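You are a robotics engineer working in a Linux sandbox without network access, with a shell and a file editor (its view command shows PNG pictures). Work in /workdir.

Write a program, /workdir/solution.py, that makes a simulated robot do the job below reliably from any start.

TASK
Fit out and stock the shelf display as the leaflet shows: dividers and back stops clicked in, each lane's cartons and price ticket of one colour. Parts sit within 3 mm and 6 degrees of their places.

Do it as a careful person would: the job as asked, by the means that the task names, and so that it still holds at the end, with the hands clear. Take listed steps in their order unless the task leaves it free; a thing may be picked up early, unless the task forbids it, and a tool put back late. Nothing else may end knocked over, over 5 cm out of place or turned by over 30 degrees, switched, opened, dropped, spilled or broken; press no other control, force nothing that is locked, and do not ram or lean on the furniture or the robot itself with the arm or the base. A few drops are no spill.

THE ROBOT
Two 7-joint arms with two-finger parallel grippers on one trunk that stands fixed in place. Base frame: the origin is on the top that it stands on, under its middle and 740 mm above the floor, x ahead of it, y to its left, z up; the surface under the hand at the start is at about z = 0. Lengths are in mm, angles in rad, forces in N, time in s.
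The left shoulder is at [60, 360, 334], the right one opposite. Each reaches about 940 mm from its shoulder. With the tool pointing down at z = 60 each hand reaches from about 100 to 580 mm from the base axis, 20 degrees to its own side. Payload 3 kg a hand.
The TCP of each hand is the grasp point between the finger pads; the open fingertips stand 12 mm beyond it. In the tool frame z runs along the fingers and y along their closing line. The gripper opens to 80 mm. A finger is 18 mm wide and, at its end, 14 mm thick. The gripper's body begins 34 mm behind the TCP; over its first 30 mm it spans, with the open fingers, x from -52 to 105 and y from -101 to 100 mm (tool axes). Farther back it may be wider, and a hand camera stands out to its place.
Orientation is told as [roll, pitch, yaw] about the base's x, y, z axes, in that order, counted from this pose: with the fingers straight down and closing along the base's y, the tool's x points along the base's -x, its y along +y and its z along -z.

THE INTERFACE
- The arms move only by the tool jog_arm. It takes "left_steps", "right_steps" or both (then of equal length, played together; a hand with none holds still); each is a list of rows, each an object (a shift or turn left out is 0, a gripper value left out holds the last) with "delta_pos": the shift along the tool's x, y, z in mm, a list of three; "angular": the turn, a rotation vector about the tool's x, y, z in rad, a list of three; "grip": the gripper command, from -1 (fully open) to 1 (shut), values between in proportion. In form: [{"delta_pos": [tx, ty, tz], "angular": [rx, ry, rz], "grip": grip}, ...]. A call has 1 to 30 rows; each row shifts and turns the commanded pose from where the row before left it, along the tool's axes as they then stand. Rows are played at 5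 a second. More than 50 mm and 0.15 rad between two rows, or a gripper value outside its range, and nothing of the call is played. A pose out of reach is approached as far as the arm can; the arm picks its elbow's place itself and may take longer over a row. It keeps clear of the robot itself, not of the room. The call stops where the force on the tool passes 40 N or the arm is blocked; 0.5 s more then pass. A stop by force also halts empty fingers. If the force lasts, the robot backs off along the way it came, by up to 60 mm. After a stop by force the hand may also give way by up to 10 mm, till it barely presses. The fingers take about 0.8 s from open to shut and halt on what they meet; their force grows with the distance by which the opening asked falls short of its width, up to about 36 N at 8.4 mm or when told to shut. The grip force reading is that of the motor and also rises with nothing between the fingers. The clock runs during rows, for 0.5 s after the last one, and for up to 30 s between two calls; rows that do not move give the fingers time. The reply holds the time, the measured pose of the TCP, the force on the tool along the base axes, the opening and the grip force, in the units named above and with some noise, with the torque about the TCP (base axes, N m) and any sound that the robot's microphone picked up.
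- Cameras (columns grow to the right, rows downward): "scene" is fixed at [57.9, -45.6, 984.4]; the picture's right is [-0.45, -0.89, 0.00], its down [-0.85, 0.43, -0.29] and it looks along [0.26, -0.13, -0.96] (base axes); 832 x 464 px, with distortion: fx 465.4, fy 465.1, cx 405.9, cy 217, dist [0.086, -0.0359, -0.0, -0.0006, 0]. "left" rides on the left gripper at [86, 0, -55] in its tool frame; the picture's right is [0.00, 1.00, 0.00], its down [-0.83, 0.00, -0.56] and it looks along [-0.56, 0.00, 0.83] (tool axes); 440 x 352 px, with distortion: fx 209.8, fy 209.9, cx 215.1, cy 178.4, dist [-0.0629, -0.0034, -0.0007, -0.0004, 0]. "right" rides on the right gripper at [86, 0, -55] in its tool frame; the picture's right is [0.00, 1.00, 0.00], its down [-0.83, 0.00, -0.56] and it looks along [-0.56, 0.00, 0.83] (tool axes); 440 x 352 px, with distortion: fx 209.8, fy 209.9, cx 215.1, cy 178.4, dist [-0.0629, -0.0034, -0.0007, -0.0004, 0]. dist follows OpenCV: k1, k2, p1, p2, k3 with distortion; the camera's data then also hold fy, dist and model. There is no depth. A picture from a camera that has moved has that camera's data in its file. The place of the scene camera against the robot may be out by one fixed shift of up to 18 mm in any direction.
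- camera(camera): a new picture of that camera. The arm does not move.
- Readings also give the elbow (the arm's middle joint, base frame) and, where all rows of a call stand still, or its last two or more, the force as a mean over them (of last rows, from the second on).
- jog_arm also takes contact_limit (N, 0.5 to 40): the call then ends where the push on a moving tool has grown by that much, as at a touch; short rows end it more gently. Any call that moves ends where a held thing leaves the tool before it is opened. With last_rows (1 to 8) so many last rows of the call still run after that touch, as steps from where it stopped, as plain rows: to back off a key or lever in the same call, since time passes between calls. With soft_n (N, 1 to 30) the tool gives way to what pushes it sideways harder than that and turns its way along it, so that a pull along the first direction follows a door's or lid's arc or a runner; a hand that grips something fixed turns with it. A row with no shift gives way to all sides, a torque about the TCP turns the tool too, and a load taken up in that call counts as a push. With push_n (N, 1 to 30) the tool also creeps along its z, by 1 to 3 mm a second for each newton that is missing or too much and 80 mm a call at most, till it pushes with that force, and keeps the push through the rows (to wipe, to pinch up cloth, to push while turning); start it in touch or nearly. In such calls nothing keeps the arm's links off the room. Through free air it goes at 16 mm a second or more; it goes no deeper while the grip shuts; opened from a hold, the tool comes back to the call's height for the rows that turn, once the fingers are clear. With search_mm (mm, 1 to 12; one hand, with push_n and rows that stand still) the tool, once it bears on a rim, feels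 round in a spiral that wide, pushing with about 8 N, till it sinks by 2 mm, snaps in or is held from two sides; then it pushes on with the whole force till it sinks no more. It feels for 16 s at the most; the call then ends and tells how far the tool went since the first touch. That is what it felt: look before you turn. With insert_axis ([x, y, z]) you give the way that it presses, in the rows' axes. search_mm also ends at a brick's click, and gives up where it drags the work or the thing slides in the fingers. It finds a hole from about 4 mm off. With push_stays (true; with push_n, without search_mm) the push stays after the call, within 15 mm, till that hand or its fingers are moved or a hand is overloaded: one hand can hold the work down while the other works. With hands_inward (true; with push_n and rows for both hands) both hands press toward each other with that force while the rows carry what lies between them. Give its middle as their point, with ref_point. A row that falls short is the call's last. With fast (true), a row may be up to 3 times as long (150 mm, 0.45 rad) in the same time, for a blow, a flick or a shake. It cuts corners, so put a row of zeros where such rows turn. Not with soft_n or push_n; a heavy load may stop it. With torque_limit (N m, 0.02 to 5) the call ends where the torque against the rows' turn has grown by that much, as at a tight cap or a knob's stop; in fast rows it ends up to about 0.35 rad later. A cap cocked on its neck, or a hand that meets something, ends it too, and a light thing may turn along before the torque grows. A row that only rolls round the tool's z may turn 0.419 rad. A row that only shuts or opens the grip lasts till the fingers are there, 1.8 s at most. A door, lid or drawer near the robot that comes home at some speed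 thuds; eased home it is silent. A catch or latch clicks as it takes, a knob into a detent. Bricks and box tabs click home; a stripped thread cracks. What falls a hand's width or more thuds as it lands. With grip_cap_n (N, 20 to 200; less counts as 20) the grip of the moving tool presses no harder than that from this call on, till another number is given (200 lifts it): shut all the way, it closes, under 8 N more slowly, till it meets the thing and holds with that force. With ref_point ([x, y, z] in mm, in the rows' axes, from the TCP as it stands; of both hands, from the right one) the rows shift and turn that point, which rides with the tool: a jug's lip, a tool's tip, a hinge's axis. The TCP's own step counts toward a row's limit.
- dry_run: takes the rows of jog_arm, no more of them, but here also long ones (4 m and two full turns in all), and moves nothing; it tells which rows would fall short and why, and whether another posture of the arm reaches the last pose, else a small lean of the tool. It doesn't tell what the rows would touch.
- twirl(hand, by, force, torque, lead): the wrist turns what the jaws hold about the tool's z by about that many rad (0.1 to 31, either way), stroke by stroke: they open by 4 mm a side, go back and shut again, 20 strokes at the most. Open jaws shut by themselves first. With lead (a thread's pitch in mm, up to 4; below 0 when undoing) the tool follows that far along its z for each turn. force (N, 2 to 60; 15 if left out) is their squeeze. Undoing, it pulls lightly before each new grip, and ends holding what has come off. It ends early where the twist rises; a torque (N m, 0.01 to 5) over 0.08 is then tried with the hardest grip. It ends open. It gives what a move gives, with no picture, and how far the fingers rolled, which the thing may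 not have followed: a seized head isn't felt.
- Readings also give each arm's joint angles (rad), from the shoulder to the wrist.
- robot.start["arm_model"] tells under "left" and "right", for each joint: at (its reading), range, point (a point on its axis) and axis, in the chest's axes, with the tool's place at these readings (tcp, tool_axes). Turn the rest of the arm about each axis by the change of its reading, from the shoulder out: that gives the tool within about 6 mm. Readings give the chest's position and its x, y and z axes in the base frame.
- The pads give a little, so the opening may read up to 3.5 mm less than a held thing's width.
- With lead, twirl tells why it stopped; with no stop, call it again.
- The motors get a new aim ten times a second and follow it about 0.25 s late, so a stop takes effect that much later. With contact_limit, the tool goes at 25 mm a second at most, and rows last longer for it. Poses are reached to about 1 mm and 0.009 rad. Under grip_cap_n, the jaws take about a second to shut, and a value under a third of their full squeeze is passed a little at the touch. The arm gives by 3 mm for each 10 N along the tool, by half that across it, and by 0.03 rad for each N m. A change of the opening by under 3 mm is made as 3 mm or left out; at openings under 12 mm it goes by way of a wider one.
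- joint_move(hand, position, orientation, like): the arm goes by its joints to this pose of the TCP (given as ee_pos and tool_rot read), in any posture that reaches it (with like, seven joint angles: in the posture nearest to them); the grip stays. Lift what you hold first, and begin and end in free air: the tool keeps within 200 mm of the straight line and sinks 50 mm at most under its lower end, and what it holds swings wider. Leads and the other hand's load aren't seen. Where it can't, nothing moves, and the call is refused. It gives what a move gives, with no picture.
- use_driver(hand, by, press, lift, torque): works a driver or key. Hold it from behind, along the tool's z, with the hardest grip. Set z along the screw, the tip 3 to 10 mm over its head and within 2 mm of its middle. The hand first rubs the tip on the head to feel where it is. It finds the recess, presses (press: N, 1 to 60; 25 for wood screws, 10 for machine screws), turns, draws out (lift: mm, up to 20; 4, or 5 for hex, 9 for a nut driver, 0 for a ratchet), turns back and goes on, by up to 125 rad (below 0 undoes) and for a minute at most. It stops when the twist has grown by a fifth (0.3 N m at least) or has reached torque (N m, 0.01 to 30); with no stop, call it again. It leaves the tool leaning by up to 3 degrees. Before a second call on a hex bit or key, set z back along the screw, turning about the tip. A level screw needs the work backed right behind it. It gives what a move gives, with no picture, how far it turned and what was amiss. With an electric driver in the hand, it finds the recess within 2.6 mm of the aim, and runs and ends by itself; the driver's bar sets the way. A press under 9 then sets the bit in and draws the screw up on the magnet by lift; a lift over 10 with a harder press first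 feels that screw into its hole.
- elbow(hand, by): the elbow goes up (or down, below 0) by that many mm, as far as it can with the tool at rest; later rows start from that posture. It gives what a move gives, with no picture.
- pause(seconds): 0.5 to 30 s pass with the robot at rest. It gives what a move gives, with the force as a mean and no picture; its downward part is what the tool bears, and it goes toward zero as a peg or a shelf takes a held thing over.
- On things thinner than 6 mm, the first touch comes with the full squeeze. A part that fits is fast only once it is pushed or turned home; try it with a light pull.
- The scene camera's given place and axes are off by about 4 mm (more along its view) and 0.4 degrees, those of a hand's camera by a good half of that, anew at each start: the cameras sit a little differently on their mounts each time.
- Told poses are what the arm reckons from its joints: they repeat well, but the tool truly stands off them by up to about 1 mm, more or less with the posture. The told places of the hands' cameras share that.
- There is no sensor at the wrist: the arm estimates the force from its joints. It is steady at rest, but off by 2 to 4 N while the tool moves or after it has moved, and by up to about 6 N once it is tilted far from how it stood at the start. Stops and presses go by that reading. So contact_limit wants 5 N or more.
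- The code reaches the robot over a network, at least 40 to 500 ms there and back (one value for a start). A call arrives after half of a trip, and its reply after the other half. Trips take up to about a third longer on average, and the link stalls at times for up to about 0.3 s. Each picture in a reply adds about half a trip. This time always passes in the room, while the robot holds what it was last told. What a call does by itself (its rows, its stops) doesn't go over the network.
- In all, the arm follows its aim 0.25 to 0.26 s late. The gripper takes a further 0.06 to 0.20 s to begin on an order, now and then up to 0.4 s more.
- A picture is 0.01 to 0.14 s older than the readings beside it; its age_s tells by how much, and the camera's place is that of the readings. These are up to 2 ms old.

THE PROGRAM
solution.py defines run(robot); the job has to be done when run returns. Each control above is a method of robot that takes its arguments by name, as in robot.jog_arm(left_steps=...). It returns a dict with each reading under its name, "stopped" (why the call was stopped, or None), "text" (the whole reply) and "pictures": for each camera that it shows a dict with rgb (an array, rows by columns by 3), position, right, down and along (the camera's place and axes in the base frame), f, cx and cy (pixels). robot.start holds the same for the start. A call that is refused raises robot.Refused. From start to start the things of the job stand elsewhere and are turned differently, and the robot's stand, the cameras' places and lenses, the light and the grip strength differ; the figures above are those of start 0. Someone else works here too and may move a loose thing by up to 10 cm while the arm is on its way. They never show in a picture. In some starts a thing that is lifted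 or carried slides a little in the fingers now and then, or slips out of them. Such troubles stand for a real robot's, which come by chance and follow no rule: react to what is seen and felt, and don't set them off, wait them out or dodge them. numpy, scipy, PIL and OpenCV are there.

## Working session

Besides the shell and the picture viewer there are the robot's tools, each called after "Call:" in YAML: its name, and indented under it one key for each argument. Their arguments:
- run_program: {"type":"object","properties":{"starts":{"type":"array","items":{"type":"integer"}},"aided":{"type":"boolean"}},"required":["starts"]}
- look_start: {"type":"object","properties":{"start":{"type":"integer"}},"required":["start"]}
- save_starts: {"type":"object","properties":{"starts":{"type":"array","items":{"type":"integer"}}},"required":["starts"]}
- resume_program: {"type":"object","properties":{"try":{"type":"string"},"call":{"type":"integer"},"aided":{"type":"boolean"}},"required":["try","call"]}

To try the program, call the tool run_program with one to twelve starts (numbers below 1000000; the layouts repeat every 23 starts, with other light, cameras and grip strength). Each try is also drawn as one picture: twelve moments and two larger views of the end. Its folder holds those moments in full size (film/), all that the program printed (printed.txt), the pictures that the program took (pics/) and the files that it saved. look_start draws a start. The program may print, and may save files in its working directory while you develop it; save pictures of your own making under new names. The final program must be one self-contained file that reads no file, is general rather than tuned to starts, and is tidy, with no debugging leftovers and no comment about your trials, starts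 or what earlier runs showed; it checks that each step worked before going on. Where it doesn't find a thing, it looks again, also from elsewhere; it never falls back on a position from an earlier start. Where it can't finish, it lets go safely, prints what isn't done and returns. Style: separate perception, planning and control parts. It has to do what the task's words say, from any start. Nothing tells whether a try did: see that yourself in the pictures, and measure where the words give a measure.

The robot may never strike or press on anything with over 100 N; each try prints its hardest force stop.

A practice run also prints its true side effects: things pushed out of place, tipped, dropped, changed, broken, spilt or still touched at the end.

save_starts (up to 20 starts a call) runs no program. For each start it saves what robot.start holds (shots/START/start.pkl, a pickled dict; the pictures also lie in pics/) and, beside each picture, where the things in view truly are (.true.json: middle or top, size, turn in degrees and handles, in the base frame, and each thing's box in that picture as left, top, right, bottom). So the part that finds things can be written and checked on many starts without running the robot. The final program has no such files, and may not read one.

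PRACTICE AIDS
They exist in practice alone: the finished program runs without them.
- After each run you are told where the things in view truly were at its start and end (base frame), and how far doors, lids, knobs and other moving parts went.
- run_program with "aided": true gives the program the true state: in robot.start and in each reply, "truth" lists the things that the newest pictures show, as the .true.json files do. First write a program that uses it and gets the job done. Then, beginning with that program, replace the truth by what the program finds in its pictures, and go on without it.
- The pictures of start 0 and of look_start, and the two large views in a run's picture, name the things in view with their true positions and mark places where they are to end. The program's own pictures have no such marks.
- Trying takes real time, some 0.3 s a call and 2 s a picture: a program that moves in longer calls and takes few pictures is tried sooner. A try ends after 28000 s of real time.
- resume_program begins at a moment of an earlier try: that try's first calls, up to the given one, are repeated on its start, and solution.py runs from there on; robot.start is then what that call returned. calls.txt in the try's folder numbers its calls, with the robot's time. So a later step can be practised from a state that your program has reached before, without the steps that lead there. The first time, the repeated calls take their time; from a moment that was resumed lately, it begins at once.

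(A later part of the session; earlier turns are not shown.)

View /tmp/v.png

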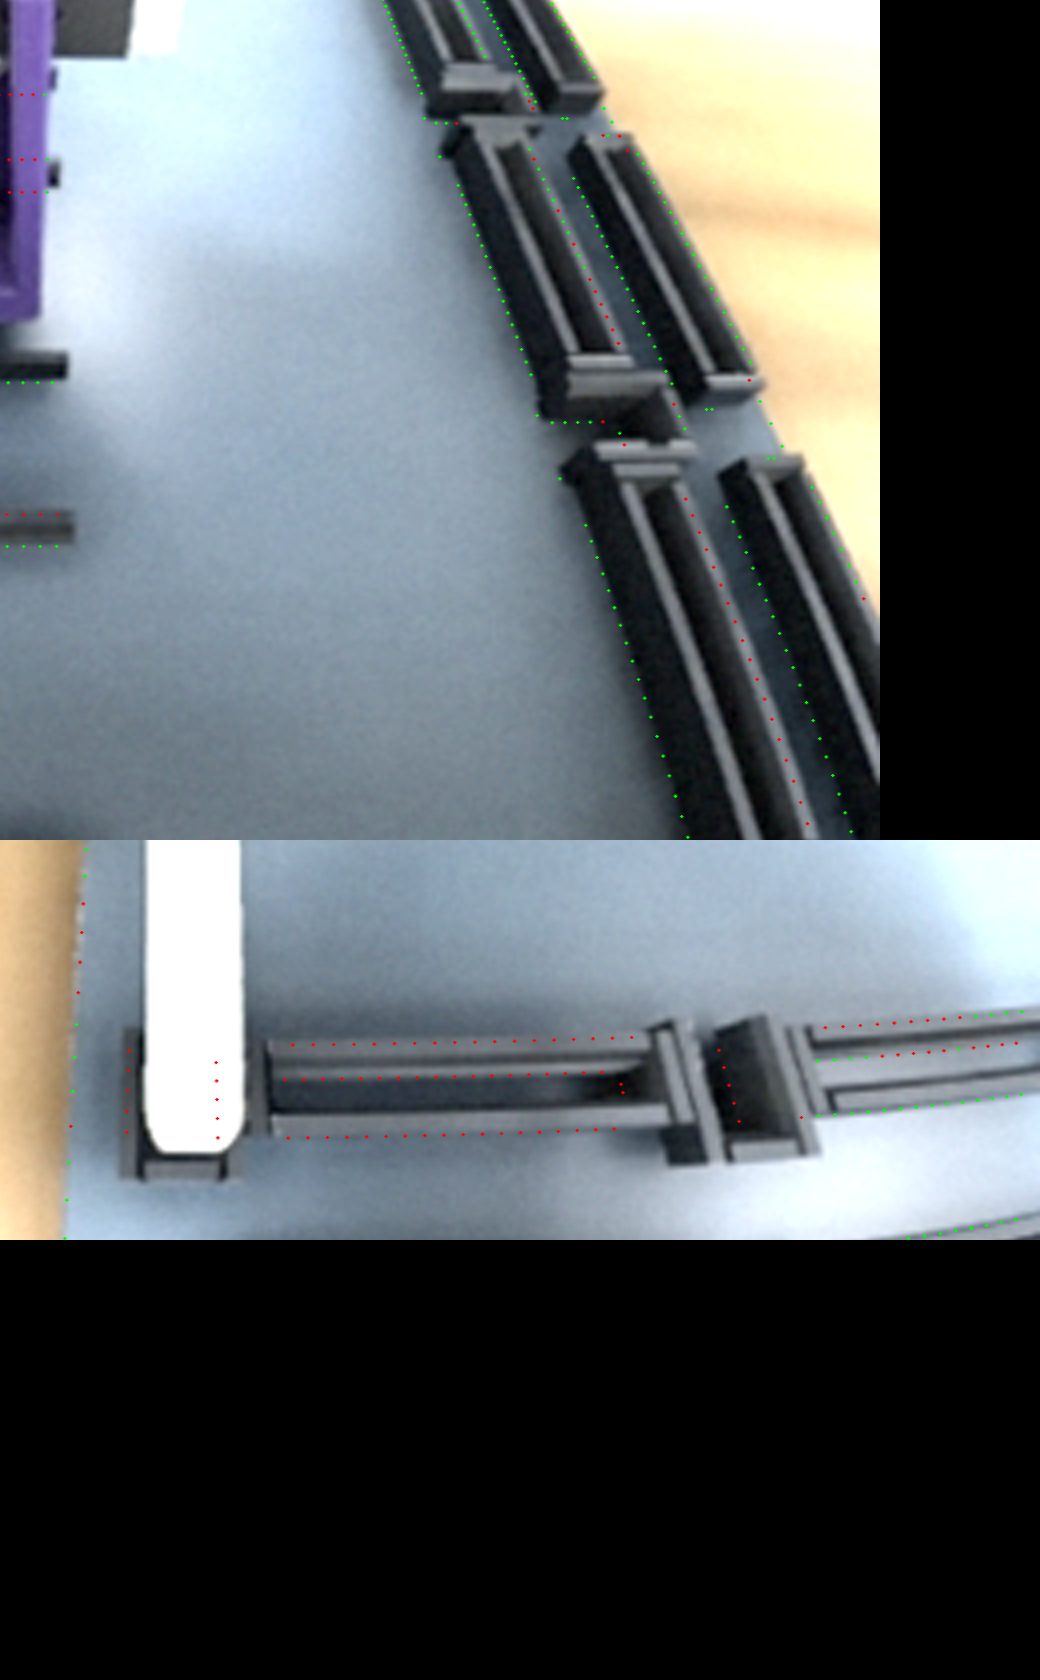

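```bash
cd /workdir; cat > /tmp/f.py <<'EOF'
exec(open('/workdir/dev/load.py').read())
# collect calibrated views of the bare base
out=[]
for n in (1,3,5,8,10,12,15,17,20):
    g,V=viewsof((15,n)); W=layout(n)
    for k in range(1): g.mount=calibrate(V,g.mount,W.marks(),W.things())
    for v in V: v.mount_at(g.mount[v.hand])
    C=[v for v in V if v.tag=='base']
    B=fit(BASE_EDGES,BASE_BOXES,W.base,C,(2,2,.02,2),LEVEL_MOVES,others=Boxes.joined(p.boxes() for p in W.parts))
    print(n,len(C),P(B.pose),round(B.match,2),[D(inverse(B.pose)@fit(BASE_EDGES,BASE_BOXES,B.pose,[v],(2,2,.02),others=Boxes.joined(p.boxes() for p in W.parts)).pose)[[0,1,5]].round(1).tolist() for v in C])
    for v in C: v._tints=None; v._shares={}; out.append((n,v.__dict__,B.pose@pose((0,0,-B.pose[2,3]))))
exec(open('/tmp/e.py').read().split('\n',1)[1])
for i in (6,7,8,14,15,16,22,23,38,39,40): out.append((0,V[i].__dict__,B.pose@pose((0,0,-B.pose[2,3]))))
pickle.dump(out,open('/tmp/baseviews.pkl','wb'))
EOF
OMP_NUM_THREADS=1 python3 /tmp/f.py
```

```text
1 8 [ 350.  -153.5   -0.2  178.3    0. ] 0.72 [[-1.0, -0.2, -0.1], [-0.5, 0.4, 0.0], [0.0, -0.0, -0.0], [-0.7, 0.2, 0.0], [0.3, 0.2, 0.0], [0.6, -0.1, 0.0], [0.8, 0.0, 0.1], [0.7, -0.5, 0.3]]
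3 8 [327.8 -41.7  -0.1 -19.6   0. ] 0.65 [[0.2, -0.0, -0.1], [0.0, -1.4, -0.0], [-0.5, -0.8, -0.1], [0.8, -0.5, -0.2], [-0.1, 0.6, 0.0], [-0.1, 0.4, 0.1], [-0.1, 0.2, 0.0], [-0.0, 0.5, 0.0]]
5 8 [ 218.9 -159.9   -0.    87.     0. ] 0.72 [[-0.1, -0.7, -0.1], [0.2, 0.4, -0.0], [0.1, 0.0, -0.1], [-0.3, -0.0, 0.0], [-0.1, 0.0, 0.1], [0.2, 0.4, -0.0], [0.1, -0.8, -0.0], [-0.2, -0.1, 0.1]]
8 4 [ 305.4 -240.    -0.2  -90.     0. ] 0.75 [[-0.0, 0.0, -0.1], [-0.1, 0.1, -0.0], [0.0, 0.5, -0.1], [-0.0, -0.1, 0.0]]
10 4 [ 335.  -243.6   -0.2    3.5    0. ] 0.72 [[0.3, 0.2, 0.0], [-0.2, -0.4, -0.2], [-0.4, 0.1, -0.0], [0.0, -0.3, 0.0]]
12 8 [367.5 -45.4  -0.2  77.8   0. ] 0.73 [[-0.5, -0.4, -0.1], [0.1, -0.1, -0.1], [-0.2, -1.0, -0.1], [-0.3, 0.3, 0.1], [0.5, -0.0, 0.0], [0.5, 0.3, -0.1], [0.4, -0.5, -0.0], [-0.3, 0.0, 0.0]]
15 4 [ 304.9 -340.4    0.3  -90.1    0. ] 0.68 [[-0.7, -1.1, 0.1], [-0.3, 0.2, -0.0], [0.4, -0.6, 0.0], [0.9, 0.6, -0.0]]
17 4 [ 295.4 -323.9    0.1  -11.6    0. ] 0.58 [[-0.2, 2.0, 0.1], [0.1, -1.0, -0.0], [-1.1, 0.1, 0.0], [0.6, -0.5, 0.0]]
20 4 [ 284.4 -404.9    0.2  179.1    0. ] 0.74 [[-0.2, 0.0, -0.0], [0.3, -0.5, 0.0], [0.7, -0.1, 0.0], [-0.4, 0.4, 0.0]]
base [ 256.2 -172.6    0.2 -176.1    0. ] 0.6323868456095421 [ 1.99  2.22 -1.56  0.01  0.08  0.08]
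```

```bash
cd /workdir; cat > /tmp/d.py <<'EOF'
exec(open('/workdir/dev/load.py').read())
data=pickle.load(open('/tmp/baseviews.pkl','rb'))
VS=[]
for n,d,B in data:
    v=View.__new__(View); v.__dict__.update(d); VS.append([n,v,B])
E=BASE_EDGES
# group id: by |x| symmetric lane position, y, z, direction, normals
def key(i):
    p,a=E.point[i],E.along[i]
    if abs(a[0])>.5: 
        return ('alongx',round(p[1],1),round(p[2],1),tuple(E.first[i].round(1)))
    x=p[0]; 
    if abs(p[1])<=98 and abs(x)==113: return ('plate',)
    yy='hdr' if p[1]>80 else 'div' if (abs(p[1])>57 and abs(p[1])<74 and abs(abs(x)%66-33)<8) else 'stop' if p[1]>0 else 'fence' if p[1]>-70 else 'tick'
    c=0 if yy=='hdr' else (np.round((x-33)/66)*66+33 if yy=='div' else np.round(x/66)*66)
    return ('alongy',yy,round(abs(x-c),1),round(p[2],1))
keys=[key(i) for i in range(len(E))]; ks=sorted(set(keys),key=str); gid=np.array([ks.index(k) for k in keys])
def outward(i):
    p,a=E.point[i],E.along[i]
    if abs(a[0])>.5: return Y
    x=p[0]; k=keys[i]
    c=0 if k[0]=='plate' or k[1]=='hdr' else (np.round((x-33)/66)*66+33 if k[1]=='div' else np.round(x/66)*66)
    return np.sign(x-c)*X
O=np.array([outward(i) for i in range(len(E))])
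par=np.zeros((len(ks),2)); vp=np.zeros((len(VS),6))
for it in range(5):
    N=2*len(ks)+6*len(VS); H=np.zeros((N,N)); b=np.zeros(N); cnt=np.zeros(len(ks)); st=np.zeros(len(ks))
    E2=E[np.arange(len(E))]; E2.point=E.point+par[gid,:1]*O+par[gid,1:]*Z
    for j,(n,v,B) in enumerate(VS):
        T=moved(B,vp[j]); t=Traces(v,E2.at(T),BASE_BOXES.at(T),5); sp=(2,1.5,1.2,1,1)[it]
        off,s=t.nearest(sp); w=robust_weights(off,s,sp); S=t.sensitivity(T[:3,3])
        J=np.zeros((len(t),N)); r=np.arange(len(t)); gi=gid[t.index]
        J[r,2*gi]=(S[:,:3]*(O[t.index]@T[:3,:3].T)).sum(1); J[r,2*gi+1]=S[:,2]; J[:,2*len(ks)+6*j:][:,:6]=S
        H+=J.T@(J*w[:,None]); b+=J.T@(w*off); np.add.at(cnt,gi,1); np.add.at(st,gi,t.matched())
    pr=np.concatenate([np.full(2*len(ks),8/1**2),np.tile(20/np.array([.7,.7,.5,.002,.002,.003])**2,len(VS))]); x=np.concatenate([par.ravel(),vp.ravel()])
    dx=np.linalg.solve(H+np.diag(pr),b-pr*x); x+=dx; par=x[:2*len(ks)].reshape(-1,2); vp=x[2*len(ks):].reshape(-1,6)
for k,p,c,s in zip(ks,par,cnt,st): 
    if c>30: print(str(k).replace('np.float64',''),p.round(2),int(c),round(s/c,2))
print((vp[-11:]*[1,1,1,57.3,57.3,57.3]).round(2))
EOF
OMP_NUM_THREADS=1 python3 /tmp/d.py
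```

```text
('alongx', (-57.9), (6.0), ((0.0), (1.0), (0.0))) [-0.22  0.5 ] 358 0.86
('alongx', (-59.4), (16.0), ((0.0), (-0.6), (0.8))) [-1.14 -0.2 ] 812 0.85
('alongx', (-59.4), (6.0), ((0.0), (1.0), (0.0))) [0.48 1.1 ] 2473 0.84
('alongx', (-62.0), (6.0), ((-0.0), (-1.0), (-0.0))) [-0.03  0.16] 647 0.42
('alongx', (-66.0), (6.0), ((-0.0), (1.0), (-0.0))) [0.08 0.05] 1526 0.64
('alongx', (-68.6), (16.0), ((0.0), (0.6), (0.8))) [1.31 0.01] 2573 0.86
('alongx', (-68.6), (6.0), ((0.0), (-1.0), (0.0))) [-0.25  0.07] 599 0.74
('alongx', (-70.6), (6.0), ((-0.0), (1.0), (-0.0))) [-0.06  0.29] 357 0.55
('alongx', (-73.2), (16.0), ((0.0), (0.6), (0.8))) [ 1.02 -0.03] 590 0.79
('alongx', (-73.2), (6.0), ((0.0), (-1.0), (0.0))) [-0.06  0.01] 120 0.81
('alongx', (-83.4), (13.0), ((0.0), (-0.6), (0.8))) [-1.21 -0.38] 600 0.85
('alongx', (-83.4), (6.0), ((0.0), (1.0), (0.0))) [0.61 1.11] 3035 0.79
('alongx', (-86.0), (6.0), ((-0.0), (-1.0), (-0.0))) [ 0.14 -0.06] 599 0.31
('alongx', (-90.0), (6.0), ((-0.0), (1.0), (-0.0))) [0.15 0.84] 2502 0.67
('alongx', (-92.6), (13.0), ((0.0), (0.6), (0.8))) [1.24 1.22] 3006 0.81
('alongx', (-92.6), (6.0), ((0.0), (-1.0), (0.0))) [-0.33 -0.14] 600 0.36
('alongx', (-98.0), (6.0), ((0.0), (0.0), (1.0))) [0.24 0.44] 2642 0.73
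('alongx', (16.8), (6.0), ((-0.0), (-1.0), (-0.0))) [0.15 0.47] 232 0.88
('alongx', (51.6), (6.0), ((-0.0), (-1.0), (-0.0))) [-0.33  1.31] 2053 0.86
('alongx', (54.2), (12.0), ((0.0), (-0.6), (0.8))) [-0.69 -0.24] 2066 0.8
('alongx', (54.2), (6.0), ((0.0), (1.0), (0.0))) [0.34 0.62] 720 0.81
('alongx', (57.9), (6.0), ((-0.0), (-1.0), (-0.0))) [0.24 0.53] 361 0.84
('alongx', (70.6), (6.0), ((-0.0), (-1.0), (-0.0))) [0.14 0.33] 337 0.6
('alongx', (73.2), (16.0), ((0.0), (-0.6), (0.8))) [-1.3  -0.58] 551 0.74
('alongx', (73.2), (6.0), ((0.0), (1.0), (0.0))) [ 0.1  -0.03] 144 0.39
('alongx', (80.9), (27.0), ((0.0), (0.6), (0.8))) [ 1.33 -1.15] 1354 0.72
('alongx', (80.9), (6.0), ((0.0), (-1.0), (0.0))) [-0.4   1.36] 3771 0.83
('alongx', (83.5), (6.0), ((-0.0), (1.0), (-0.0))) [-0.36  0.07] 729 0.36
('alongx', (88.5), (6.0), ((-0.0), (-1.0), (-0.0))) [-0.04 -0.06] 567 0.84
('alongx', (91.1), (27.0), ((0.0), (-0.6), (0.8))) [-0.9   0.07] 4015 0.82
('alongx', (91.1), (6.0), ((0.0), (1.0), (0.0))) [0.15 0.41] 972 0.62
('alongx', (98.0), (6.0), ((0.0), (0.0), (1.0))) [-0.09 -0.19] 734 0.59
('alongy', 'div', (4.0), (6.0)) [0.03 1.  ] 2375 0.7
('alongy', 'div', (6.6), (16.0)) [-1.23  0.93] 1767 0.78
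('alongy', 'div', (6.6), (6.0)) [0.18 0.97] 1248 0.78
('alongy', 'fence', (22.6), (6.0)) [0.08 0.08] 228 0.32
('alongy', 'hdr', (101.0), (6.0)) [0.02 0.02] 41 0.39
('alongy', 'hdr', (103.6), (27.0)) [-0.56 -0.31] 196 0.72
('alongy', 'hdr', (103.6), (6.0)) [-0.39  0.04] 40 0.69
('alongy', 'stop', (18.6), (6.0)) [-0.25  1.22] 2873 0.9
('alongy', 'stop', (21.2), (12.0)) [-0.48  0.09] 3023 0.81
('alongy', 'stop', (21.2), (6.0)) [0.41 1.29] 2069 0.82
('alongy', 'tick', (24.6), (6.0)) [0.17 0.25] 285 0.37
('alongy', 'tick', (27.2), (13.0)) [-0.94  0.19] 431 0.82
('alongy', 'tick', (27.2), (6.0)) [0.   0.25] 286 0.73
('plate',) [-0.26  0.46] 4461 0.73
[[ 0.11  0.09 -0.05  0.   -0.    0.  ]
 [ 0.16  0.04  0.11 -0.01  0.    0.01]
 [ 0.07  0.2   0.07 -0.    0.    0.01]
 [-0.04  0.03 -0.08 -0.    0.   -0.  ]
 [-0.08  0.1   0.08  0.    0.01 -0.01]
 [-0.14  0.08  0.16  0.    0.01 -0.01]
 [ 0.04 -0.    0.08 -0.    0.   -0.01]
 [-0.11  0.02  0.23 -0.01  0.   -0.01]
 [ 0.03 -0.04 -0.02 -0.    0.   -0.  ]
 [-0.11  0.09  0.09  0.    0.   -0.01]
 [-0.11 -0.01  0.11  0.    0.01 -0.01]]
```

```bash
cd /workdir; sed -i 's/^PLATE = 6.0 /PLATE = 7.0 /' src/d_models.py; cat > /tmp/d.py <<'EOF'
exec(open('/workdir/dev/load.py').read())
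data=pickle.load(open('/tmp/baseviews.pkl','rb'))
VS=[]
for n,d,B in data:
    v=View.__new__(View); v.__dict__.update(d); VS.append([n,v,B])
# rectified cross-section strips: brightness against the ray's crossing of the plane z=top, for many view angles
def strips(y0,sgn,x0,x1,ztop):
    rows=[]
    for n,v,B in VS:
        eye=apply(inverse(B),v.eye)
        for xc in (-66,0,66):
            d=np.linalg.norm(eye-(xc,y0,ztop))
            if d>200: continue
            th=np.degrees(np.arctan2(sgn*(y0-eye[1]),eye[2]-ztop))
            u=np.arange(-14,14,.1); pts=grid_of(np.linspace(xc+x0,xc+x1,9),y0+sgn*u,[ztop]).reshape(9,-1,3)
            w=apply(B,pts)
            if v.shows(w).mean()<.95: continue
            p=sampled(v.rgb.astype(np.float32),v.pixels(w),cv2.INTER_CUBIC).mean(0); rows.append((th,p/p.max()*255,d))
    rows.sort(key=lambda r:r[0]); im=np.vstack([np.repeat(r[1][None],22,0) for r in rows]).astype(np.uint8); im=cv2.resize(im,None,fx=2,fy=1).copy()
    for k,r in enumerate(rows): cv2.putText(im,'%d d%d'%(r[0],r[2]),(2,22*k+15),0,.45,(255,255,0),1)
    for u in (-5,-2,0,2,5): im[::4,int((u+14)*20)]=(255,0,0)
    return im
save([strips(-64,-1,-12,12,17),strips(-88,-1,-12,12,14)],2)
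EOF
OMP_NUM_THREADS=1 python3 /tmp/d.py
```

```text
(no output)
```

View /tmp/v.png

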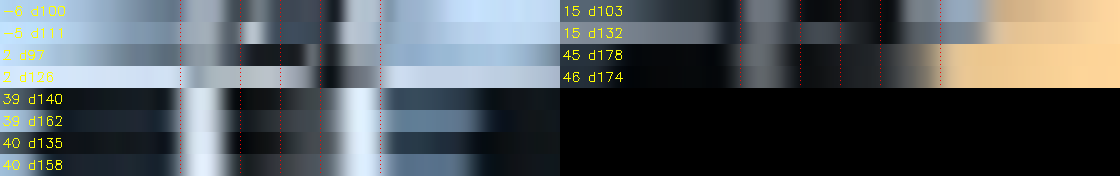

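```bash
cd /workdir; python3 - <<'EOF'
s=open('src/d_models.py').read()
a=s.index('def base_model():'); b=s.index('def pad_edges')
new='''def base_model():
    """The base's edges and boxes: a plate with walled sockets, which narrow from their mouths to the parts' size."""
    lines, spans = [], [(-113, 113, -98, 98, 0, PLATE)]
    floor, mouth, outer = 0.45, 1.5, 3.5

    def wall(a, b, outward, height, corners=(0, 0), free=True):
        a, b, outward = np.array([*a, PLATE]), np.array([*b, PLATE]), np.array([*outward, 0.0])
        for facing, low, high in ((-outward, floor, mouth), (outward, outer, outer))[:1 + free]:
            lines.append(Edges.line(a + low * outward, b + low * outward, facing, -Z, "dark"))
            top = high * outward + height * Z
            lines.append(Edges.line(a + top, b + top, facing, Z, "light", crease=True))
        along = outer * unit(b - a)
        spans.append(np.column_stack([a - corners[0] * along + mouth * outward,
                                      b + corners[1] * along + outer * outward + height * Z]).ravel())

    def slot(x, y, kind, free_ends=True):
        length, width = kind.size[:2] / 2
        for side in (-1, 1):
            wall((x - length, y + side * width), (x + length, y + side * width), (0, side), kind.rim)
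            wall((x + side * length, y - width), (x + side * length, y + width), (side, 0), kind.rim, (1, 1), free_ends)

    def seat(x, closed, open_end, kind, free_sides=True):
        width, back = kind.size[0] / 2, np.sign(closed - open_end)
        wall((x - width, closed), (x + width, closed), (0, back), kind.rim)
        for side in (-1, 1):
            inner = x + side * width
            wall((inner, closed), (inner, open_end), (side, 0), kind.rim, (1, 0), free_sides or abs(inner) > 100)

    for x in DIVIDER_PLACES:
        seat(x, 70, 58, DIVIDER)
        seat(x, -70, -58, DIVIDER, False)
    for x in LANES:
        seat(x, STOP_ROW + 16, STOP_ROW - 18, STOP)
        slot(x, FENCE_ROW, FENCE, False)
        slot(x, TICKET_ROW, TICKET)
    slot(0, HEADER_ROW, HEADER)
    for side in (-1, 1):
        lines.append(Edges.line((-113, side * 98, PLATE - 0.5), (113, side * 98, PLATE - 0.5), Z, side * Y, "grey", 4))
        lines.append(Edges.line((side * 113, -98, PLATE - 0.5), (side * 113, 98, PLATE - 0.5), Z, side * X, "grey", 4))
    return Edges.joined(lines), Boxes.spanning(*spans)


'''
s=s[:a]+new+s[b:]
s=s.replace('''PITCH = 66.0
''','''PITCH = 66.0
LANES = PITCH * np.array([-1, 0, 1])
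DIVIDER_PLACES = PITCH * np.array([-1.5, -0.5, 0.5, 1.5])
HEADER_ROW, STOP_ROW, CARTON_ROWS, FENCE_ROW, TICKET_ROW = 86.0, 35.0, (-2.0, -40.0), -64.0, -88.0
''')
s=s.replace('''reversible=True, clicks=False):
        self.name, self.size, self.colours, self.clicks = name, np.array(size, float), colours, clicks''','''reversible=True, clicks=False):
        self.name, self.size, self.rim, self.colours, self.clicks = name, np.array(size, float), rim, colours, clicks''')
s=s.replace('def __init__(self, name, size, colours,','def __init__(self, name, size, rim, colours,')
s=s.replace('(7, 140, 50), ("white",)','(7, 140, 50), 10, ("white",)').replace('(36, 32, 58), ("purple",)','(36, 32, 58), 6, ("purple",)').replace('(44, 3, 38), ("white",)','(44, 3, 38), 10, ("white",)').replace('(50, 34, 80), LANE','(50, 34, 80), 0, LANE').replace('(48, 3, 30), LANE','(48, 3, 30), 7, LANE').replace('(200, 4, 125), ("y','(200, 4, 125), 21, ("y')
s=s.replace('''    return [Seat(kind, pose(((lane - 1) * PITCH, y, PLATE)), lane if len(kind.colours) > 1 else None)
            for lane in (1, 0, 2)]''','''    return [Seat(kind, pose((LANES[lane], y, PLATE)), lane if len(kind.colours) > 1 else None) for lane in (1, 0, 2)]''')
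a=s.index('STEPS = ')
s=s[:a]+'''STEPS = [[Seat(DIVIDER, pose((x, 0, PLATE))) for x in DIVIDER_PLACES],
         lane_seats(STOP, STOP_ROW), lane_seats(FENCE, FENCE_ROW), *[lane_seats(CARTON, y) for y in CARTON_ROWS],
         lane_seats(TICKET, TICKET_ROW), [Seat(HEADER, pose((0, HEADER_ROW, PLATE)))]]
'''
open('src/d_models.py','w').write(s)
s=open('src/c_edges.py').read()
s=s.replace('CUE = {"dark": (-0.33, -0.34, -0.33), "grey"','CUE = {"dark": (-0.33, -0.34, -0.33), "light": (0.33, 0.34, 0.33), "grey"')
open('src/c_edges.py','w').write(s)
EOF
cat > /tmp/d.py <<'EOF'
exec(open('/workdir/dev/load.py').read())
data=pickle.load(open('/tmp/baseviews.pkl','rb'))
VS=[]
for n,d,B in data:
    v=View.__new__(View); v.__dict__.update(d); VS.append([n,v,B])
E=BASE_EDGES; print(len(E))
def cen(i):
    p,a=E.point[i],E.along[i]; x=p[0]
    if abs(x)==113: return 'plate',0
    yy='hdr' if p[1]>80 else 'div' if (abs(p[1])>57 and abs(p[1])<74 and abs(abs(x)%66-33)<7.2) else 'stop' if p[1]>0 else 'fence' if p[1]>-70 else 'tick'
    return yy,(0 if yy=='hdr' else (np.round((x-33)/66)*66+33 if yy=='div' else np.round(x/66)*66))
def key(i):
    p,a=E.point[i],E.along[i]
    if abs(a[0])>.5: return 'x %.1f z%.0f'%(p[1],p[2])
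    yy,c=cen(i); return 'y %s %.1f z%.0f'%(yy,abs(p[0]-c),p[2])
keys=[key(i) for i in range(len(E))]; ks=sorted(set(keys)); gid=np.array([ks.index(k) for k in keys])
O=np.array([Y if abs(E.along[i][0])>.5 else np.sign(E.point[i][0]-cen(i)[1])*X for i in range(len(E))])
par=np.zeros((len(ks),2)); vp=np.zeros((len(VS),6))
for it in range(5):
    N=2*len(ks)+6*len(VS); H=np.zeros((N,N)); b=np.zeros(N); cnt=np.zeros(len(ks)); st=np.zeros(len(ks))
    E2=E[np.arange(len(E))]; E2.point=E.point+par[gid,:1]*O+par[gid,1:]*Z
    for j,(n,v,B) in enumerate(VS):
        T=moved(B,vp[j]); t=Traces(v,E2.at(T),BASE_BOXES.at(T),5); sp=(2,1.5,1.2,1,1)[it]
        off,s=t.nearest(sp); w=robust_weights(off,s,sp); S=t.sensitivity(T[:3,3])
        J=np.zeros((len(t),N)); r=np.arange(len(t)); gi=gid[t.index]
        J[r,2*gi]=(S[:,:3]*(O[t.index]@T[:3,:3].T)).sum(1); J[r,2*gi+1]=S[:,2]; J[:,2*len(ks)+6*j:][:,:6]=S
        H+=J.T@(J*w[:,None]); b+=J.T@(w*off); np.add.at(cnt,gi,1); np.add.at(st,gi,t.matched())
    pr=np.concatenate([np.full(2*len(ks),20/1**2),np.tile(5/np.array([.7,.7,.5,.002,.002,.01])**2,len(VS))]); x=np.concatenate([par.ravel(),vp.ravel()])
    dx=np.linalg.solve(H+np.diag(pr),b-pr*x); x+=dx; par=x[:2*len(ks)].reshape(-1,2); vp=x[2*len(ks):].reshape(-1,6)
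print(' | '.join('%s: %.1f %.1f (%.1f)'%(k,*p,s/c) for k,p,c,s in zip(ks,par,cnt,st) if c>400))
for n,v,B in VS[-11:]:
    f=fit(BASE_EDGES,BASE_BOXES,B,[v],(2,2,.02)); print(D(inverse(B)@f.pose)[[0,1,5]],round(f.match,2),end=';')
EOF
OMP_NUM_THREADS=1 python3 /tmp/d.py
```

```text
2650
x -59.0 z17: 0.1 -0.7 (0.4) | x -59.0 z7: 0.3 0.5 (0.9) | x -61.0 z17: -0.1 0.5 (0.8) | x -62.0 z7: 0.0 0.1 (0.4) | x -66.0 z7: 0.2 0.0 (0.6) | x -67.0 z17: 0.1 -0.2 (0.8) | x -69.0 z17: -0.1 0.1 (0.3) | x -69.0 z7: -0.1 -0.0 (0.7) | x -71.5 z17: 0.1 0.1 (0.8) | x -73.5 z17: -0.0 0.0 (0.1) | x -83.0 z14: -0.0 -0.5 (0.6) | x -83.0 z7: 0.4 0.5 (0.8) | x -85.0 z14: -0.2 0.5 (0.6) | x -86.0 z7: -0.1 -0.0 (0.3) | x -90.0 z7: 0.2 0.0 (0.7) | x -91.0 z14: 0.0 0.6 (0.8) | x -93.0 z14: -0.1 -0.1 (0.0) | x -93.0 z7: -0.2 -0.1 (0.4) | x -98.0 z6: 0.2 -0.5 (0.7) | x 51.5 z7: -0.2 0.4 (0.9) | x 52.5 z13: 0.4 -0.3 (0.6) | x 54.5 z13: -0.3 -0.0 (0.2) | x 54.5 z7: 0.2 0.2 (0.8) | x 71.5 z17: -0.3 -0.1 (0.7) | x 73.5 z17: 0.2 0.4 (0.5) | x 80.5 z28: -0.4 -1.3 (0.7) | x 80.5 z7: -0.0 0.5 (0.8) | x 82.5 z28: 0.3 -0.3 (0.8) | x 83.5 z7: -0.2 0.0 (0.4) | x 88.5 z7: -0.1 -0.1 (0.8) | x 89.5 z28: -0.1 -0.0 (0.8) | x 91.5 z28: 0.3 -0.3 (0.1) | x 91.5 z7: -0.1 0.2 (0.6) | x 98.0 z6: -0.2 -0.1 (0.5) | y div 3.9 z7: -0.0 0.1 (0.7) | y div 4.0 z7: 0.0 0.2 (0.7) | y div 5.0 z17: -0.1 0.6 (0.7) | y div 7.0 z17: 0.1 -0.2 (0.2) | y div 7.0 z7: -0.0 0.2 (0.8) | y plate 113.0 z6: -0.2 -0.1 (0.7) | y stop 18.4 z7: -0.2 0.3 (0.9) | y stop 18.5 z7: -0.1 0.1 (0.9) | y stop 19.5 z13: 0.2 0.1 (0.4) | y stop 21.5 z13: -0.3 0.1 (0.2) | y stop 21.5 z7: 0.2 0.4 (0.8)
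[-0.09 -0.02 -0.07] 0.54;[-0.13  0.06 -0.04] 0.56;[-0.1  -0.28 -0.11] 0.55;[ 0.29 -0.08  0.01] 0.56;[ 0.17 -0.01 -0.03] 0.61;[ 0.38 -0.1  -0.03] 0.62;[0.11 0.07 0.01] 0.51;[ 0.35 -0.15 -0.06] 0.51;[ 0.09  0.15 -0.02] 0.38;[ 0.28 -0.02 -0.03] 0.39;[ 0.37  0.1  -0.07] 0.4;
```

```bash
cd /workdir; python3 - <<'EOF'
s=open('src/d_models.py').read()
s=s.replace('''            lines.append(Edges.line(a + low * outward, b + low * outward, facing, -Z, "dark"))
            top = high * outward + height * Z
            lines.append(Edges.line(a + top, b + top, facing, Z, "light", crease=True))
''','''            for shift, cue in ((low * outward, "dark"), (high * outward + height * Z, "light")):
                lines.append(Edges.line(a + shift, b + shift, facing, -Z, cue))
''')
open('src/d_models.py','w').write(s)
EOF
OMP_NUM_THREADS=1 python3 /tmp/d.py | tail -n 1; cat > /tmp/g.py <<'EOF'
exec(open('/workdir/dev/load.py').read())
L=log(17); aim=toolof(start(0),'left')
for n,k,a,r in L[:42]:
    if k=='joint_move' and a['hand']=='left': aim=pose(a['position'],Rotation.from_euler('xyz',a['orientation']).as_matrix()@TOOL_DOWN)
    elif 'left_steps' in a:
        for row in a['left_steps']: aim=aim@pose(row.get('delta_pos',(0,0,0)),rot_of(row.get('angular',(0,0,0))))
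    else: continue
    T=toolof(r,'left'); print(n,k[:3],len(a.get('left_steps',[])),'z%.0f'%T[2,3],(T[:3,3]-aim[:3,3]).round(1),np.degrees(rotvec_of(T[:3,:3]@aim[:3,:3].T)).round(2),'STOP' if r['stopped'] else '',r['left_force'])
    if r['stopped']: aim=T
print([r['text'] for n,k,a,r in L if n==22][0][:1200])
EOF
OMP_NUM_THREADS=1 python3 /tmp/g.py
```

```text
[-0.13 -0.08 -0.06] 0.75;[-0.15  0.1  -0.02] 0.64;[-0.09 -0.24 -0.07] 0.64;[ 0.25 -0.05 -0.03] 0.7;[ 0.19  0.07 -0.02] 0.67;[ 0.39 -0.03 -0.02] 0.68;[ 0.09  0.06 -0.05] 0.68;[ 0.36 -0.14 -0.05] 0.64;[ 0.09  0.21 -0.05] 0.56;[ 0.29  0.07 -0.05] 0.58;[ 0.33  0.2  -0.1 ] 0.56;1 jog 4 z330 [-0.7  0.   0.1] [0. 0. 0.]  [0.2, -0.5, -1.0]
3 jog 1 z330 [-0.6  0.   0. ] [0. 0. 0.]  [0.1, -0.6, -0.9]
4 joi 0 z310 [-0.3 -0.2  0.1] [ 0.2  -0.08 -0.  ]  [-1.1, -1.8, -0.4]
5 joi 0 z272 [-0.   0.2  0. ] [-0.14  0.14  0.04]  [-0.1, -0.8, -1.2]
6 joi 0 z215 [-0.4  0.2 -0.2] [-0.19 -0.07  0.09]  [-1.1, -1.1, -0.1]
8 jog 14 z82 [ 0.2 -0.7 -0.3] [-0.11  0.03  0.04]  [0.2, -1.5, 1.0]
10 jog 7 z51 [ 0.3 -1.3  0.2] [-0.11  0.03  0.01]  [0.9, -1.6, -0.2]
11 jog 1 z51 [ 0.4 -0.8  0.2] [-0.11  0.03  0.12]  [1.1, -1.0, -0.2]
13 jog 5 z66 [ 0.7 -0.4  0.7] [-0.11  0.03  0.12]  [0.8, -1.5, -2.2]
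14 jog 16 z216 [0.4 0.1 0.9] [-0.11  0.03  0.09]  [-0.4, -0.3, -2.7]
16 joi 0 z226 [0.1 0.1 0.1] [ 0.15 -0.17 -0.08]  [-1.4, -0.6, -2.7]
17 joi 0 z216 [-0.1 -0.4  0.5] [-0.1  -0.24 -0.1 ]  [-0.6, -0.7, -1.5]
19 jog 19 z67 [-0.5  0.7  0.8] [ 0.1   0.18 -0.16]  [1.2, -0.7, -1.5]
21 jog 2 z63 [-0.3  0.2  0.6] [ 0.11  0.12 -0.02]  [1.3, -0.5, -1.5]
22 jog 9 z60 [ 0.   0.6 15.8] [ 0.1   0.18 -0.02] STOP [0.4, -0.9, -0.5]
23 jog 24 z56 [ 0.4  0.7 19.6] [-0.51 -0.15  0.15] STOP [1.5, -1.1, -0.6]
25 jog 1 z56 [-0.7 -0.2 -0.2] [ 0.68  0.21 -0.  ]  [0.0, -0.8, -0.9]
26 jog 16 z215 [-0.7 -1.2  0.4] [ 0.52 -0.02 -0.16]  [0.1, 1.0, -2.2]
28 jog 1 z216 [-0.6 -1.4  0.7] [ 0.52 -0.02 -0.16]  [-0.2, 1.0, -2.2]
29 joi 0 z207 [ 0.2 -0.4 -0.2] [0.39 0.06 0.2 ]  [-1.0, -0.5, -2.0]
30 joi 0 z224 [ 0.1 -0.3 -0.1] [0.   0.17 0.11]  [-0.9, -0.6, -2.4]
32 jog 14 z90 [ 0.8 -0.2 -0.3] [0.   0.17 0.15]  [-2.2, -0.9, 1.0]
34 jog 7 z59 [ 0.8  0.2 -1. ] [0.   0.17 0.28]  [-1.6, -1.2, 1.8]
35 jog 1 z59 [ 0.9  0.1 -0.8] [-0.11  0.17 -0.23]  [-1.1, -1.0, 1.8]
37 jog 5 z74 [ 0.9 -0.1 -0.4] [ 0.    0.17 -0.23]  [-1.2, -0.7, -1.5]
38 jog 16 z224 [1.4 0.1 0. ] [ 0.    0.23 -0.  ]  [0.1, -1.1, -2.6]
40 joi 0 z231 [ 0.   0.  -0.1] [0.12 0.28 0.17]  [-0.5, -2.7, 0.5]
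41 joi 0 z224 [-0.2  0.2 -0.1] [-0.02  0.29  0.06]  [-0.1, -1.5, -0.4]
43 jog 20 z70 [-0.6 -0.3 -0.4] [-0.18  0.16  0.25]  [-0.1, -1.9, -0.6]
45 jog 2 z66 [-0.7 -0.9  0.3] [-0.18  0.16  0.29]  [0.4, -1.3, -1.4]
46 jog 8 z64 [-0.7 -1.1 12.1] [-0.18  0.16  0.29] STOP [0.0, -0.5, -0.8]
47 jog 21 z64 [-0.8 -0.5 19.3] [-0.45 -0.14 -0.23] STOP [-1.3, 0.0, -0.9]
49 jog 1 z63 [ 0.  -0.1 -0.5] [ 0.56  0.26 -0.  ]  [-1.1, -0.6, -1.3]
50 jog 17 z224 [ 1.  -2.3 -0.3] [ 0.4   0.03 -0.17]  [1.1, 0.1, -2.0]
52 jog 1 z223 [ 1.  -2.2 -0.7] [0.51 0.04 0.34]  [1.1, 0.2, -1.6]
53 joi 0 z353 [ 0.6  0.2 -0.1] [-0.05  0.04  0.06]  [0.9, -0.8, -2.3]
54 joi 0 z352 [-0.6  0.6 -0.5] [ 0.13 -0.02  0.01]  [-0.1, -0.5, 0.0]
55 joi 0 z335 [-0.1  0.5 -0.2] [ 0.23 -0.12 -0.12]  [-1.4, -0.7, -1.2]
56 joi 0 z205 [0.  0.4 0.3] [ 0.17 -0.23  0.28]  [-0.9, -1.2, 1.0]
58 jog 14 z70 [0.2 0.5 0.2] [ 0.06 -0.11  0.15]  [-0.3, -2.1, 1.0]
60 jog 6 z42 [0.3 0.5 0.6] [ 0.17 -0.23 -0.02]  [0.8, -1.3, 0.7]
t: 34.0
left_ee_pos: [354.9, -176.7, 60.0]
left_tool_rot: [-0.005, 0.002, -1.511]
left_force: [0.4, -0.9, -0.5]
left_torque: [0.02, -0.01, 0.09]
left_finger_gap: 7.0
left_gripper_force: 36.0
left_joint angles: [0.827, 0.627, 0.239, 1.958, -0.246, 0.588, -0.281]
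left_elbow: [215.0, 163.0, 543.0]
right_ee_pos: [381.3, -360.0, 769.9]
right_tool_rot: [-0.002, -0.841, -0.003]
right_force: [3.0, -0.7, 0.0]
right_torque: [0.08, 0.5, 0.2]
right_finger_gap: 80.1
right_gripper_force: 0.2
right_joint angles: [0.0, -0.901, 0.002, 2.002, -0.003, 1.201, 0.003]
right_elbow: [-137.1, -360.2, 595.0]
left joints allow a turn about the tool's z of: [3.84, -2.967]
chest position: [-0.0, -0.0, 333.9]
chest axes: [[1.0, 0.0, 0.0], [0.0, 1.0, 0.0], [0.0, 0.0, 1.0]]
stopped in row 3 (left hand): the force on the tool changed by as much as was asked; the commanded pose now lies on the row's line, as far along as the tool got
```

```bash
cd /workdir; python3 - <<'EOF'
s=open('src/h_rig.py').read()
a=s.index('    def jog(self')
s=s[:a]+'''    def jog(self, hand, *tools, step=10.0, rest=0, **limits):
        """Moves the tool along straight lines by `step` mm a row, and tells whether it got there."""
        chain = spaced([self.aim[hand], *tools], step)
        chain += chain[-1:] * rest
        for first in range(0, len(chain) - 1, 30):
            some = chain[first:first + 31]
            self.reply = self.robot.jog_arm(**{hand + "_steps": rows_along(some)}, **limits)
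            self.aim[hand] = some[-1]
            if self.reply["stopped"] or "push_n" in limits:
                here = self.tool(hand)
                on_line = "row's line" in (self.reply["stopped"] or "")
                self.aim[hand] = min(spaced(some, 0.2), key=lambda tool: apart(tool, here)[0]) if on_line else here
            if self.reply["stopped"]:
                return False
        return True

    def corrected(self, hand, tool):
        """What to aim at to reach a tool pose, given by how much the arm now lags behind its aim."""
        aim, here = self.aim[hand], self.tool(hand)
        return pose(tool[:3, 3] + aim[:3, 3] - here[:3, 3], aim[:3, :3] @ here[:3, :3].T @ tool[:3, :3])

    def set_fingers(self, hand, opening, **limits):
        command = float(np.clip(1 - 2 * opening / FULL_OPENING, -1, 1))
        self.reply = self.robot.jog_arm(**{hand + "_steps": [{"grip": command}]}, **limits)


def rows_along(tools):
    changes = [inverse(a) @ b for a, b in zip(tools, tools[1:])]
    return [{"delta_pos": change[:3, 3].tolist(), "angular": rotvec_of(change[:3, :3]).tolist()} for change in changes]
'''
open('src/h_rig.py','w').write(s)
s=open('dev/p17.py').read()
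a=s.index("        rim={DIVIDER"); b=s.index("        rig.set_fingers(h,c.leave.opening)")
s=s[:a]+'''        rim=part.kind.rim
        rig.jog(h,*c.leave.tools[1:-1],shifted(f.pose@seatpose@inverse(hold),(rim+12)*Z),step=8)
        vs=[rig.look(h)]
        f2=fit(BASE_EDGES,BASE_BOXES,f.pose,vs,(2,2,.02),others=others()); print('  base hov',D(inverse(place.base)@f2.pose),round(f2.match,2),f2.seen)
        f3=fit(part.edges,part.kind.boxes,vs[0].tool@hold,vs,(1.5,1.5,.02,1,.02,.02),ALL_MOVES); print('  inhand',D(inverse(vs[0].tool@hold)@f3.pose),round(f3.match,2))
        hold=inverse(vs[0].tool)@f3.pose
        goal=f2.pose@seatpose@inverse(hold); print('  goal z %.1f'%goal[2,3])
        def err(tag): print('  ',tag,D(inverse(f2.pose@seatpose)@rig.tool(h)@hold),rig.force(h),(rig.reply['stopped'] or '')[:18],rig.reply['text'].split('chest axes')[1].split('\\n',1)[1:] if tag in('push','search') else [l for l in rig.reply['text'].split('\\n') if 'sound' in l.lower() or 'click' in l.lower()])
        for up in (8,5,2.5):
            rig.jog(h,rig.corrected(h,shifted(goal,(rim+up)*Z)),step=2); err('over')
        rig.jog(h,rig.corrected(h,shifted(goal,-4*Z)),step=2,contact_limit=8); err('touch')
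        if part.kind.clicks:
            rig.jog(h,rest=10,push_n=10); err('push')
            rig.jog(h,rest=10,push_n=20); err('push')
            rig.jog(h,rest=10,push_n=30); err('push')
        elif part.kind is not CARTON:
            rig.jog(h,rest=10,push_n=8); err('push')
        rig.look(h)
'''+s[b:]
s=s.replace("for seat in [STEPS[0][0],STEPS[1][0],STEPS[2][0],STEPS[3][0],STEPS[5][0],STEPS[6][0]]:","for seat in [STEPS[0][1],STEPS[0][2],STEPS[1][0],STEPS[2][0],STEPS[3][0],STEPS[4][0],STEPS[5][0],STEPS[6][0]]:")
s=s.replace("        if c is None: print","        if c is None and seat.kind is TICKET: pass\n        if c is None: print")
s=s.replace("p.colour==seat.colour(place.lanes) and p not in done","(p.colour==seat.colour(place.lanes) or p.kind is TICKET) and p not in done")
a=s.index("    T=place.base@pose((0,-98"); 
s=s[:a]+'''    for yaw in (np.pi,0,np.pi/2,-np.pi/2):
        T=place.base@pose((-66,-98-22,0)); T=pose((*T[:2,3],200),rot_z(yaw_of(place.base)+yaw)@TOOL_DOWN)
        sp=arms.space(h,True); q,cost=arms.space(h).rated_postures([T,shifted(T,-100*Z),shifted(T,-185*Z)],True)
        if len(q) and hand_boxes(0).at(shifted(T,-186*Z)+0).gap(place.things())>3 and PALM.at(shifted(T,-186*Z+place.base[:3,1]*20)).gap(place.things())>3: break
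    arms.go(sp,q[0]); rig.jog(h,shifted(T,-150*Z)); rig.jog(h,shifted(T,-186*Z),step=3,contact_limit=8); say('beside',h)
    rig.jog(h,shifted(rig.aim[h],place.base[:3,1]*22),step=2,contact_limit=20); say('pushed',h); print(rig.tool(h)[:3,3],T[:3,3],yaw)
    rig.jog(h,shifted(rig.aim[h],-place.base[:3,1]*8),T); rig.look(h)
'''
s=s.replace("say('down',h)","0").replace("say('lift',h)","0").replace("say('up',h)","0").replace("say('open',h)","0")
open('dev/p18.py','w').write(s)
EOF
(cat src/*.py; python3 dev/embed.py dev/lay/0.pkl; cat dev/p18.py dev/hook.py) > solution.py
```

```text
(no output)
```

Call:
run_program:
  starts: [0]
  aided: true

```text
start 0: the program ran to its end; ended at 401 s after 244 calls; force stops 0; side effects: none; picture: runs/018_start0/film.png
truly, at the start (base frame, mm): display base middle [256.0, -172.0, 14.0], turned -176.0 degrees; front fence middle [263.0, -327.0, 27.0], turned -90.0 degrees; price ticket middle [215.0, -402.0, 23.0], turned -90.0 degrees; descaler carton middle [422.0, -501.0, 40.0], turned 96.0 degrees; descaler carton middle [535.0, -321.0, 40.0], turned -102.0 degrees; front fence middle [263.0, -402.0, 27.0], turned -90.0 degrees; price ticket middle [215.0, -477.0, 23.0], turned -90.0 degrees; drain cleaner carton middle [428.0, -224.0, 40.0], turned 7.0 degrees; drain cleaner carton middle [201.0, -559.0, 40.0], turned -70.0 degrees; front fence middle [263.0, -477.0, 27.0], turned -90.0 degrees; price ticket middle [215.0, -327.0, 23.0], turned -90.0 degrees; cistern block carton middle [454.0, -392.0, 40.0], turned -86.0 degrees; cistern block carton middle [468.0, -310.0, 40.0], turned -168.0 degrees; display header middle [448.0, 77.0, 71.0], turned -104.0 degrees; lane divider middle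 [314.0, 180.0, 33.0], turned -104.0 degrees; lane divider middle [303.0, 136.0, 33.0], turned -104.0 degrees
truly, at the end (base frame, mm): display base middle [255.0, -177.0, 14.0], turned -178.0 degrees; front fence middle [253.0, -114.0, 26.0], turned -178.0 degrees; price ticket middle [215.0, -402.0, 23.0], turned -90.0 degrees; descaler carton middle [422.0, -501.0, 40.0], turned 96.0 degrees; descaler carton middle [535.0, -321.0, 40.0], turned -102.0 degrees; front fence middle [263.0, -402.0, 27.0], turned -90.0 degrees; price ticket middle [215.0, -477.0, 23.0], turned -90.0 degrees; drain cleaner carton middle [257.0, -176.0, 51.0], turned -178.0 degrees; drain cleaner carton middle [254.0, -138.0, 47.0], turned 2.0 degrees; front fence middle [263.0, -477.0, 27.0], turned -90.0 degrees; price ticket middle [252.0, -89.0, 22.0], turned 2.0 degrees; cistern block carton middle [454.0, -392.0, 40.0], turned -86.0 degrees; cistern block carton middle [468.0, -310.0, 40.0], turned -168.0 degrees; display header middle [259.0, -263.0, 70.0], turned -178.0 degrees; lane divider middle [314.0, 180.0, 33.0], turned -104.0 degrees; lane divider middle [303.0, 135.0, 33.0], turned -104.0 degrees
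-0.2] [ 0.7  1.8 -0.2]  []
   over [-0.  -0.4  5.   0.1  0.2 -0.2] [ 0.7  1.1 -1.1]  []
   over [-0.3 -0.   2.5  0.1  0.2 -0.2] [-1.   0.8 -1.7]  []
   touch [-0.1  0.2 -0.6  0.1 -0.1  0.3] [-1.3  0.8 -0.9] stopped in row 4 ( []
  truth display base [256.0, -171.0, 14.0] -176.0 0 [ 253.  -131.9   47. ]
  truth drain cleaner carton [253.0, -131.0, 47.0] 4.0 0 [ 253.  -131.9   47. ]
green ticket left 3.5 [  0.    6.   26.4 110.4 110.4 -29.6] [ 0.7  0.9  0.7  1.3 -0.   1.2 -1.9]
  top [0.3 0.2 0.  0.  0.  0.3] 0.83 73
  hov [0.2 0.2 0.  0.  0.  0.4] 0.71 146
  shut 299.2 z 34.4 [-0.8 -0.2 -0.6] gap 47.6 21.3 None []
  base top [-1.  -0.5  0.   0.   0.  -0.1] 0.79 834
  base hov [-0.9 -0.2  0.   0.   0.  -0.3] 0.65 424
  inhand [ 0.1 -0.3  0.5 -0.   0.1  0.1] 0.6
  goal z 32.9
   over [-0.2  0.6 14.7 -0.1  0.1 -0.1] [ 0.1 -1.2  1.1]  []
   over [ 0.2  0.3 12.4  0.3 -0.2 -0.1] [ 0.5 -0.3 -0.6]  []
   over [-0.2 -0.6  9.3 -0.1  0.1 -0.1] [0.7 0.3 0.7]  []
   touch [-0.2  0.1  5.7 -0.1  0.1 -0.1] [ 0.1 -0.2  1. ] stopped in row 5 ( []
   push [-0.2 -0.4  5.6  0.  -0.1  0. ] [-2.5  4.2  7.3]  []
  truth display base [256.0, -171.0, 14.0] -176.0 0 [251.  -84.3  22. ]
  truth price ticket [249.0, -83.0, 22.0] 3.0 0 [251.  -84.3  22. ]
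header left 1.0 [  0.   0. 115.   0. 180.   0.] [ 0.3 -0.2  0.3  2.4  0.1  0.9 -1.2]
  top [ 0.6  0.4  0.   0.   0.  -0.1] 0.82 82
  hov [ 0.6  0.3  0.   0.   0.  -0.1] 0.81 161
  shut 345.5 z 122.8 [-0.9 -1.3  0.3] gap 3.9 36.4 None []
  base top [-0.3  0.2  0.   0.   0.  -0.1] 0.65 695
  base hov [-0.2 -0.2  0.   0.   0.  -0.1] 0.64 493
  inhand [ 0.   0.1  0.1 -0.2 -0.   0.1] 0.83
  goal z 121.7
   over [ 0.1 -0.1 29.9 -0.1 -0.1  0.1] [-1.4 -0.1 -1.6]  []
   over [-0.6 -0.2 25.9  0.2  0.4 -0.3] [-1.5 -0.5 -1.9]  []
   over [ 1.2  0.6 23.3 -0.1 -0.1  0.1] [-1.1 -0.5 -1.9]  []
   touch [ 0.6  0.6 20.3 -0.1 -0.1  0.1] [-0.6 -0.4 -0.9] stopped in row 4 ( []
   push [ 0.5  1.6 20.1 -0.1 -0.1  0.1] [-1.8  0.5  6.8]  []
  truth display base [256.0, -171.0, 14.0] -176.0 0 [ 261.4 -257.9   69.5]
  truth display header [262.0, -257.0, 70.0] -176.0 0 [ 261.4 -257.9   69.5]
  beside 393.2 z 14.1 [-1.1  1.1  0.5] gap 0.0 28.2 None []
  pushed 396.1 z 14.6 [-0.1 -0.6  0.7] gap 0.0 28.0 stopped in row 11 (left hand): the force on the tool changed by as much as was asked; the commanded pose now lies on the row's line, as far along as the tool got []
[314.5 -63.2  14.6] [313.3 -48.2 200. ] 3.141592653589793
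real 380 cpu 10 sim 401 calls 244 pics 67
```

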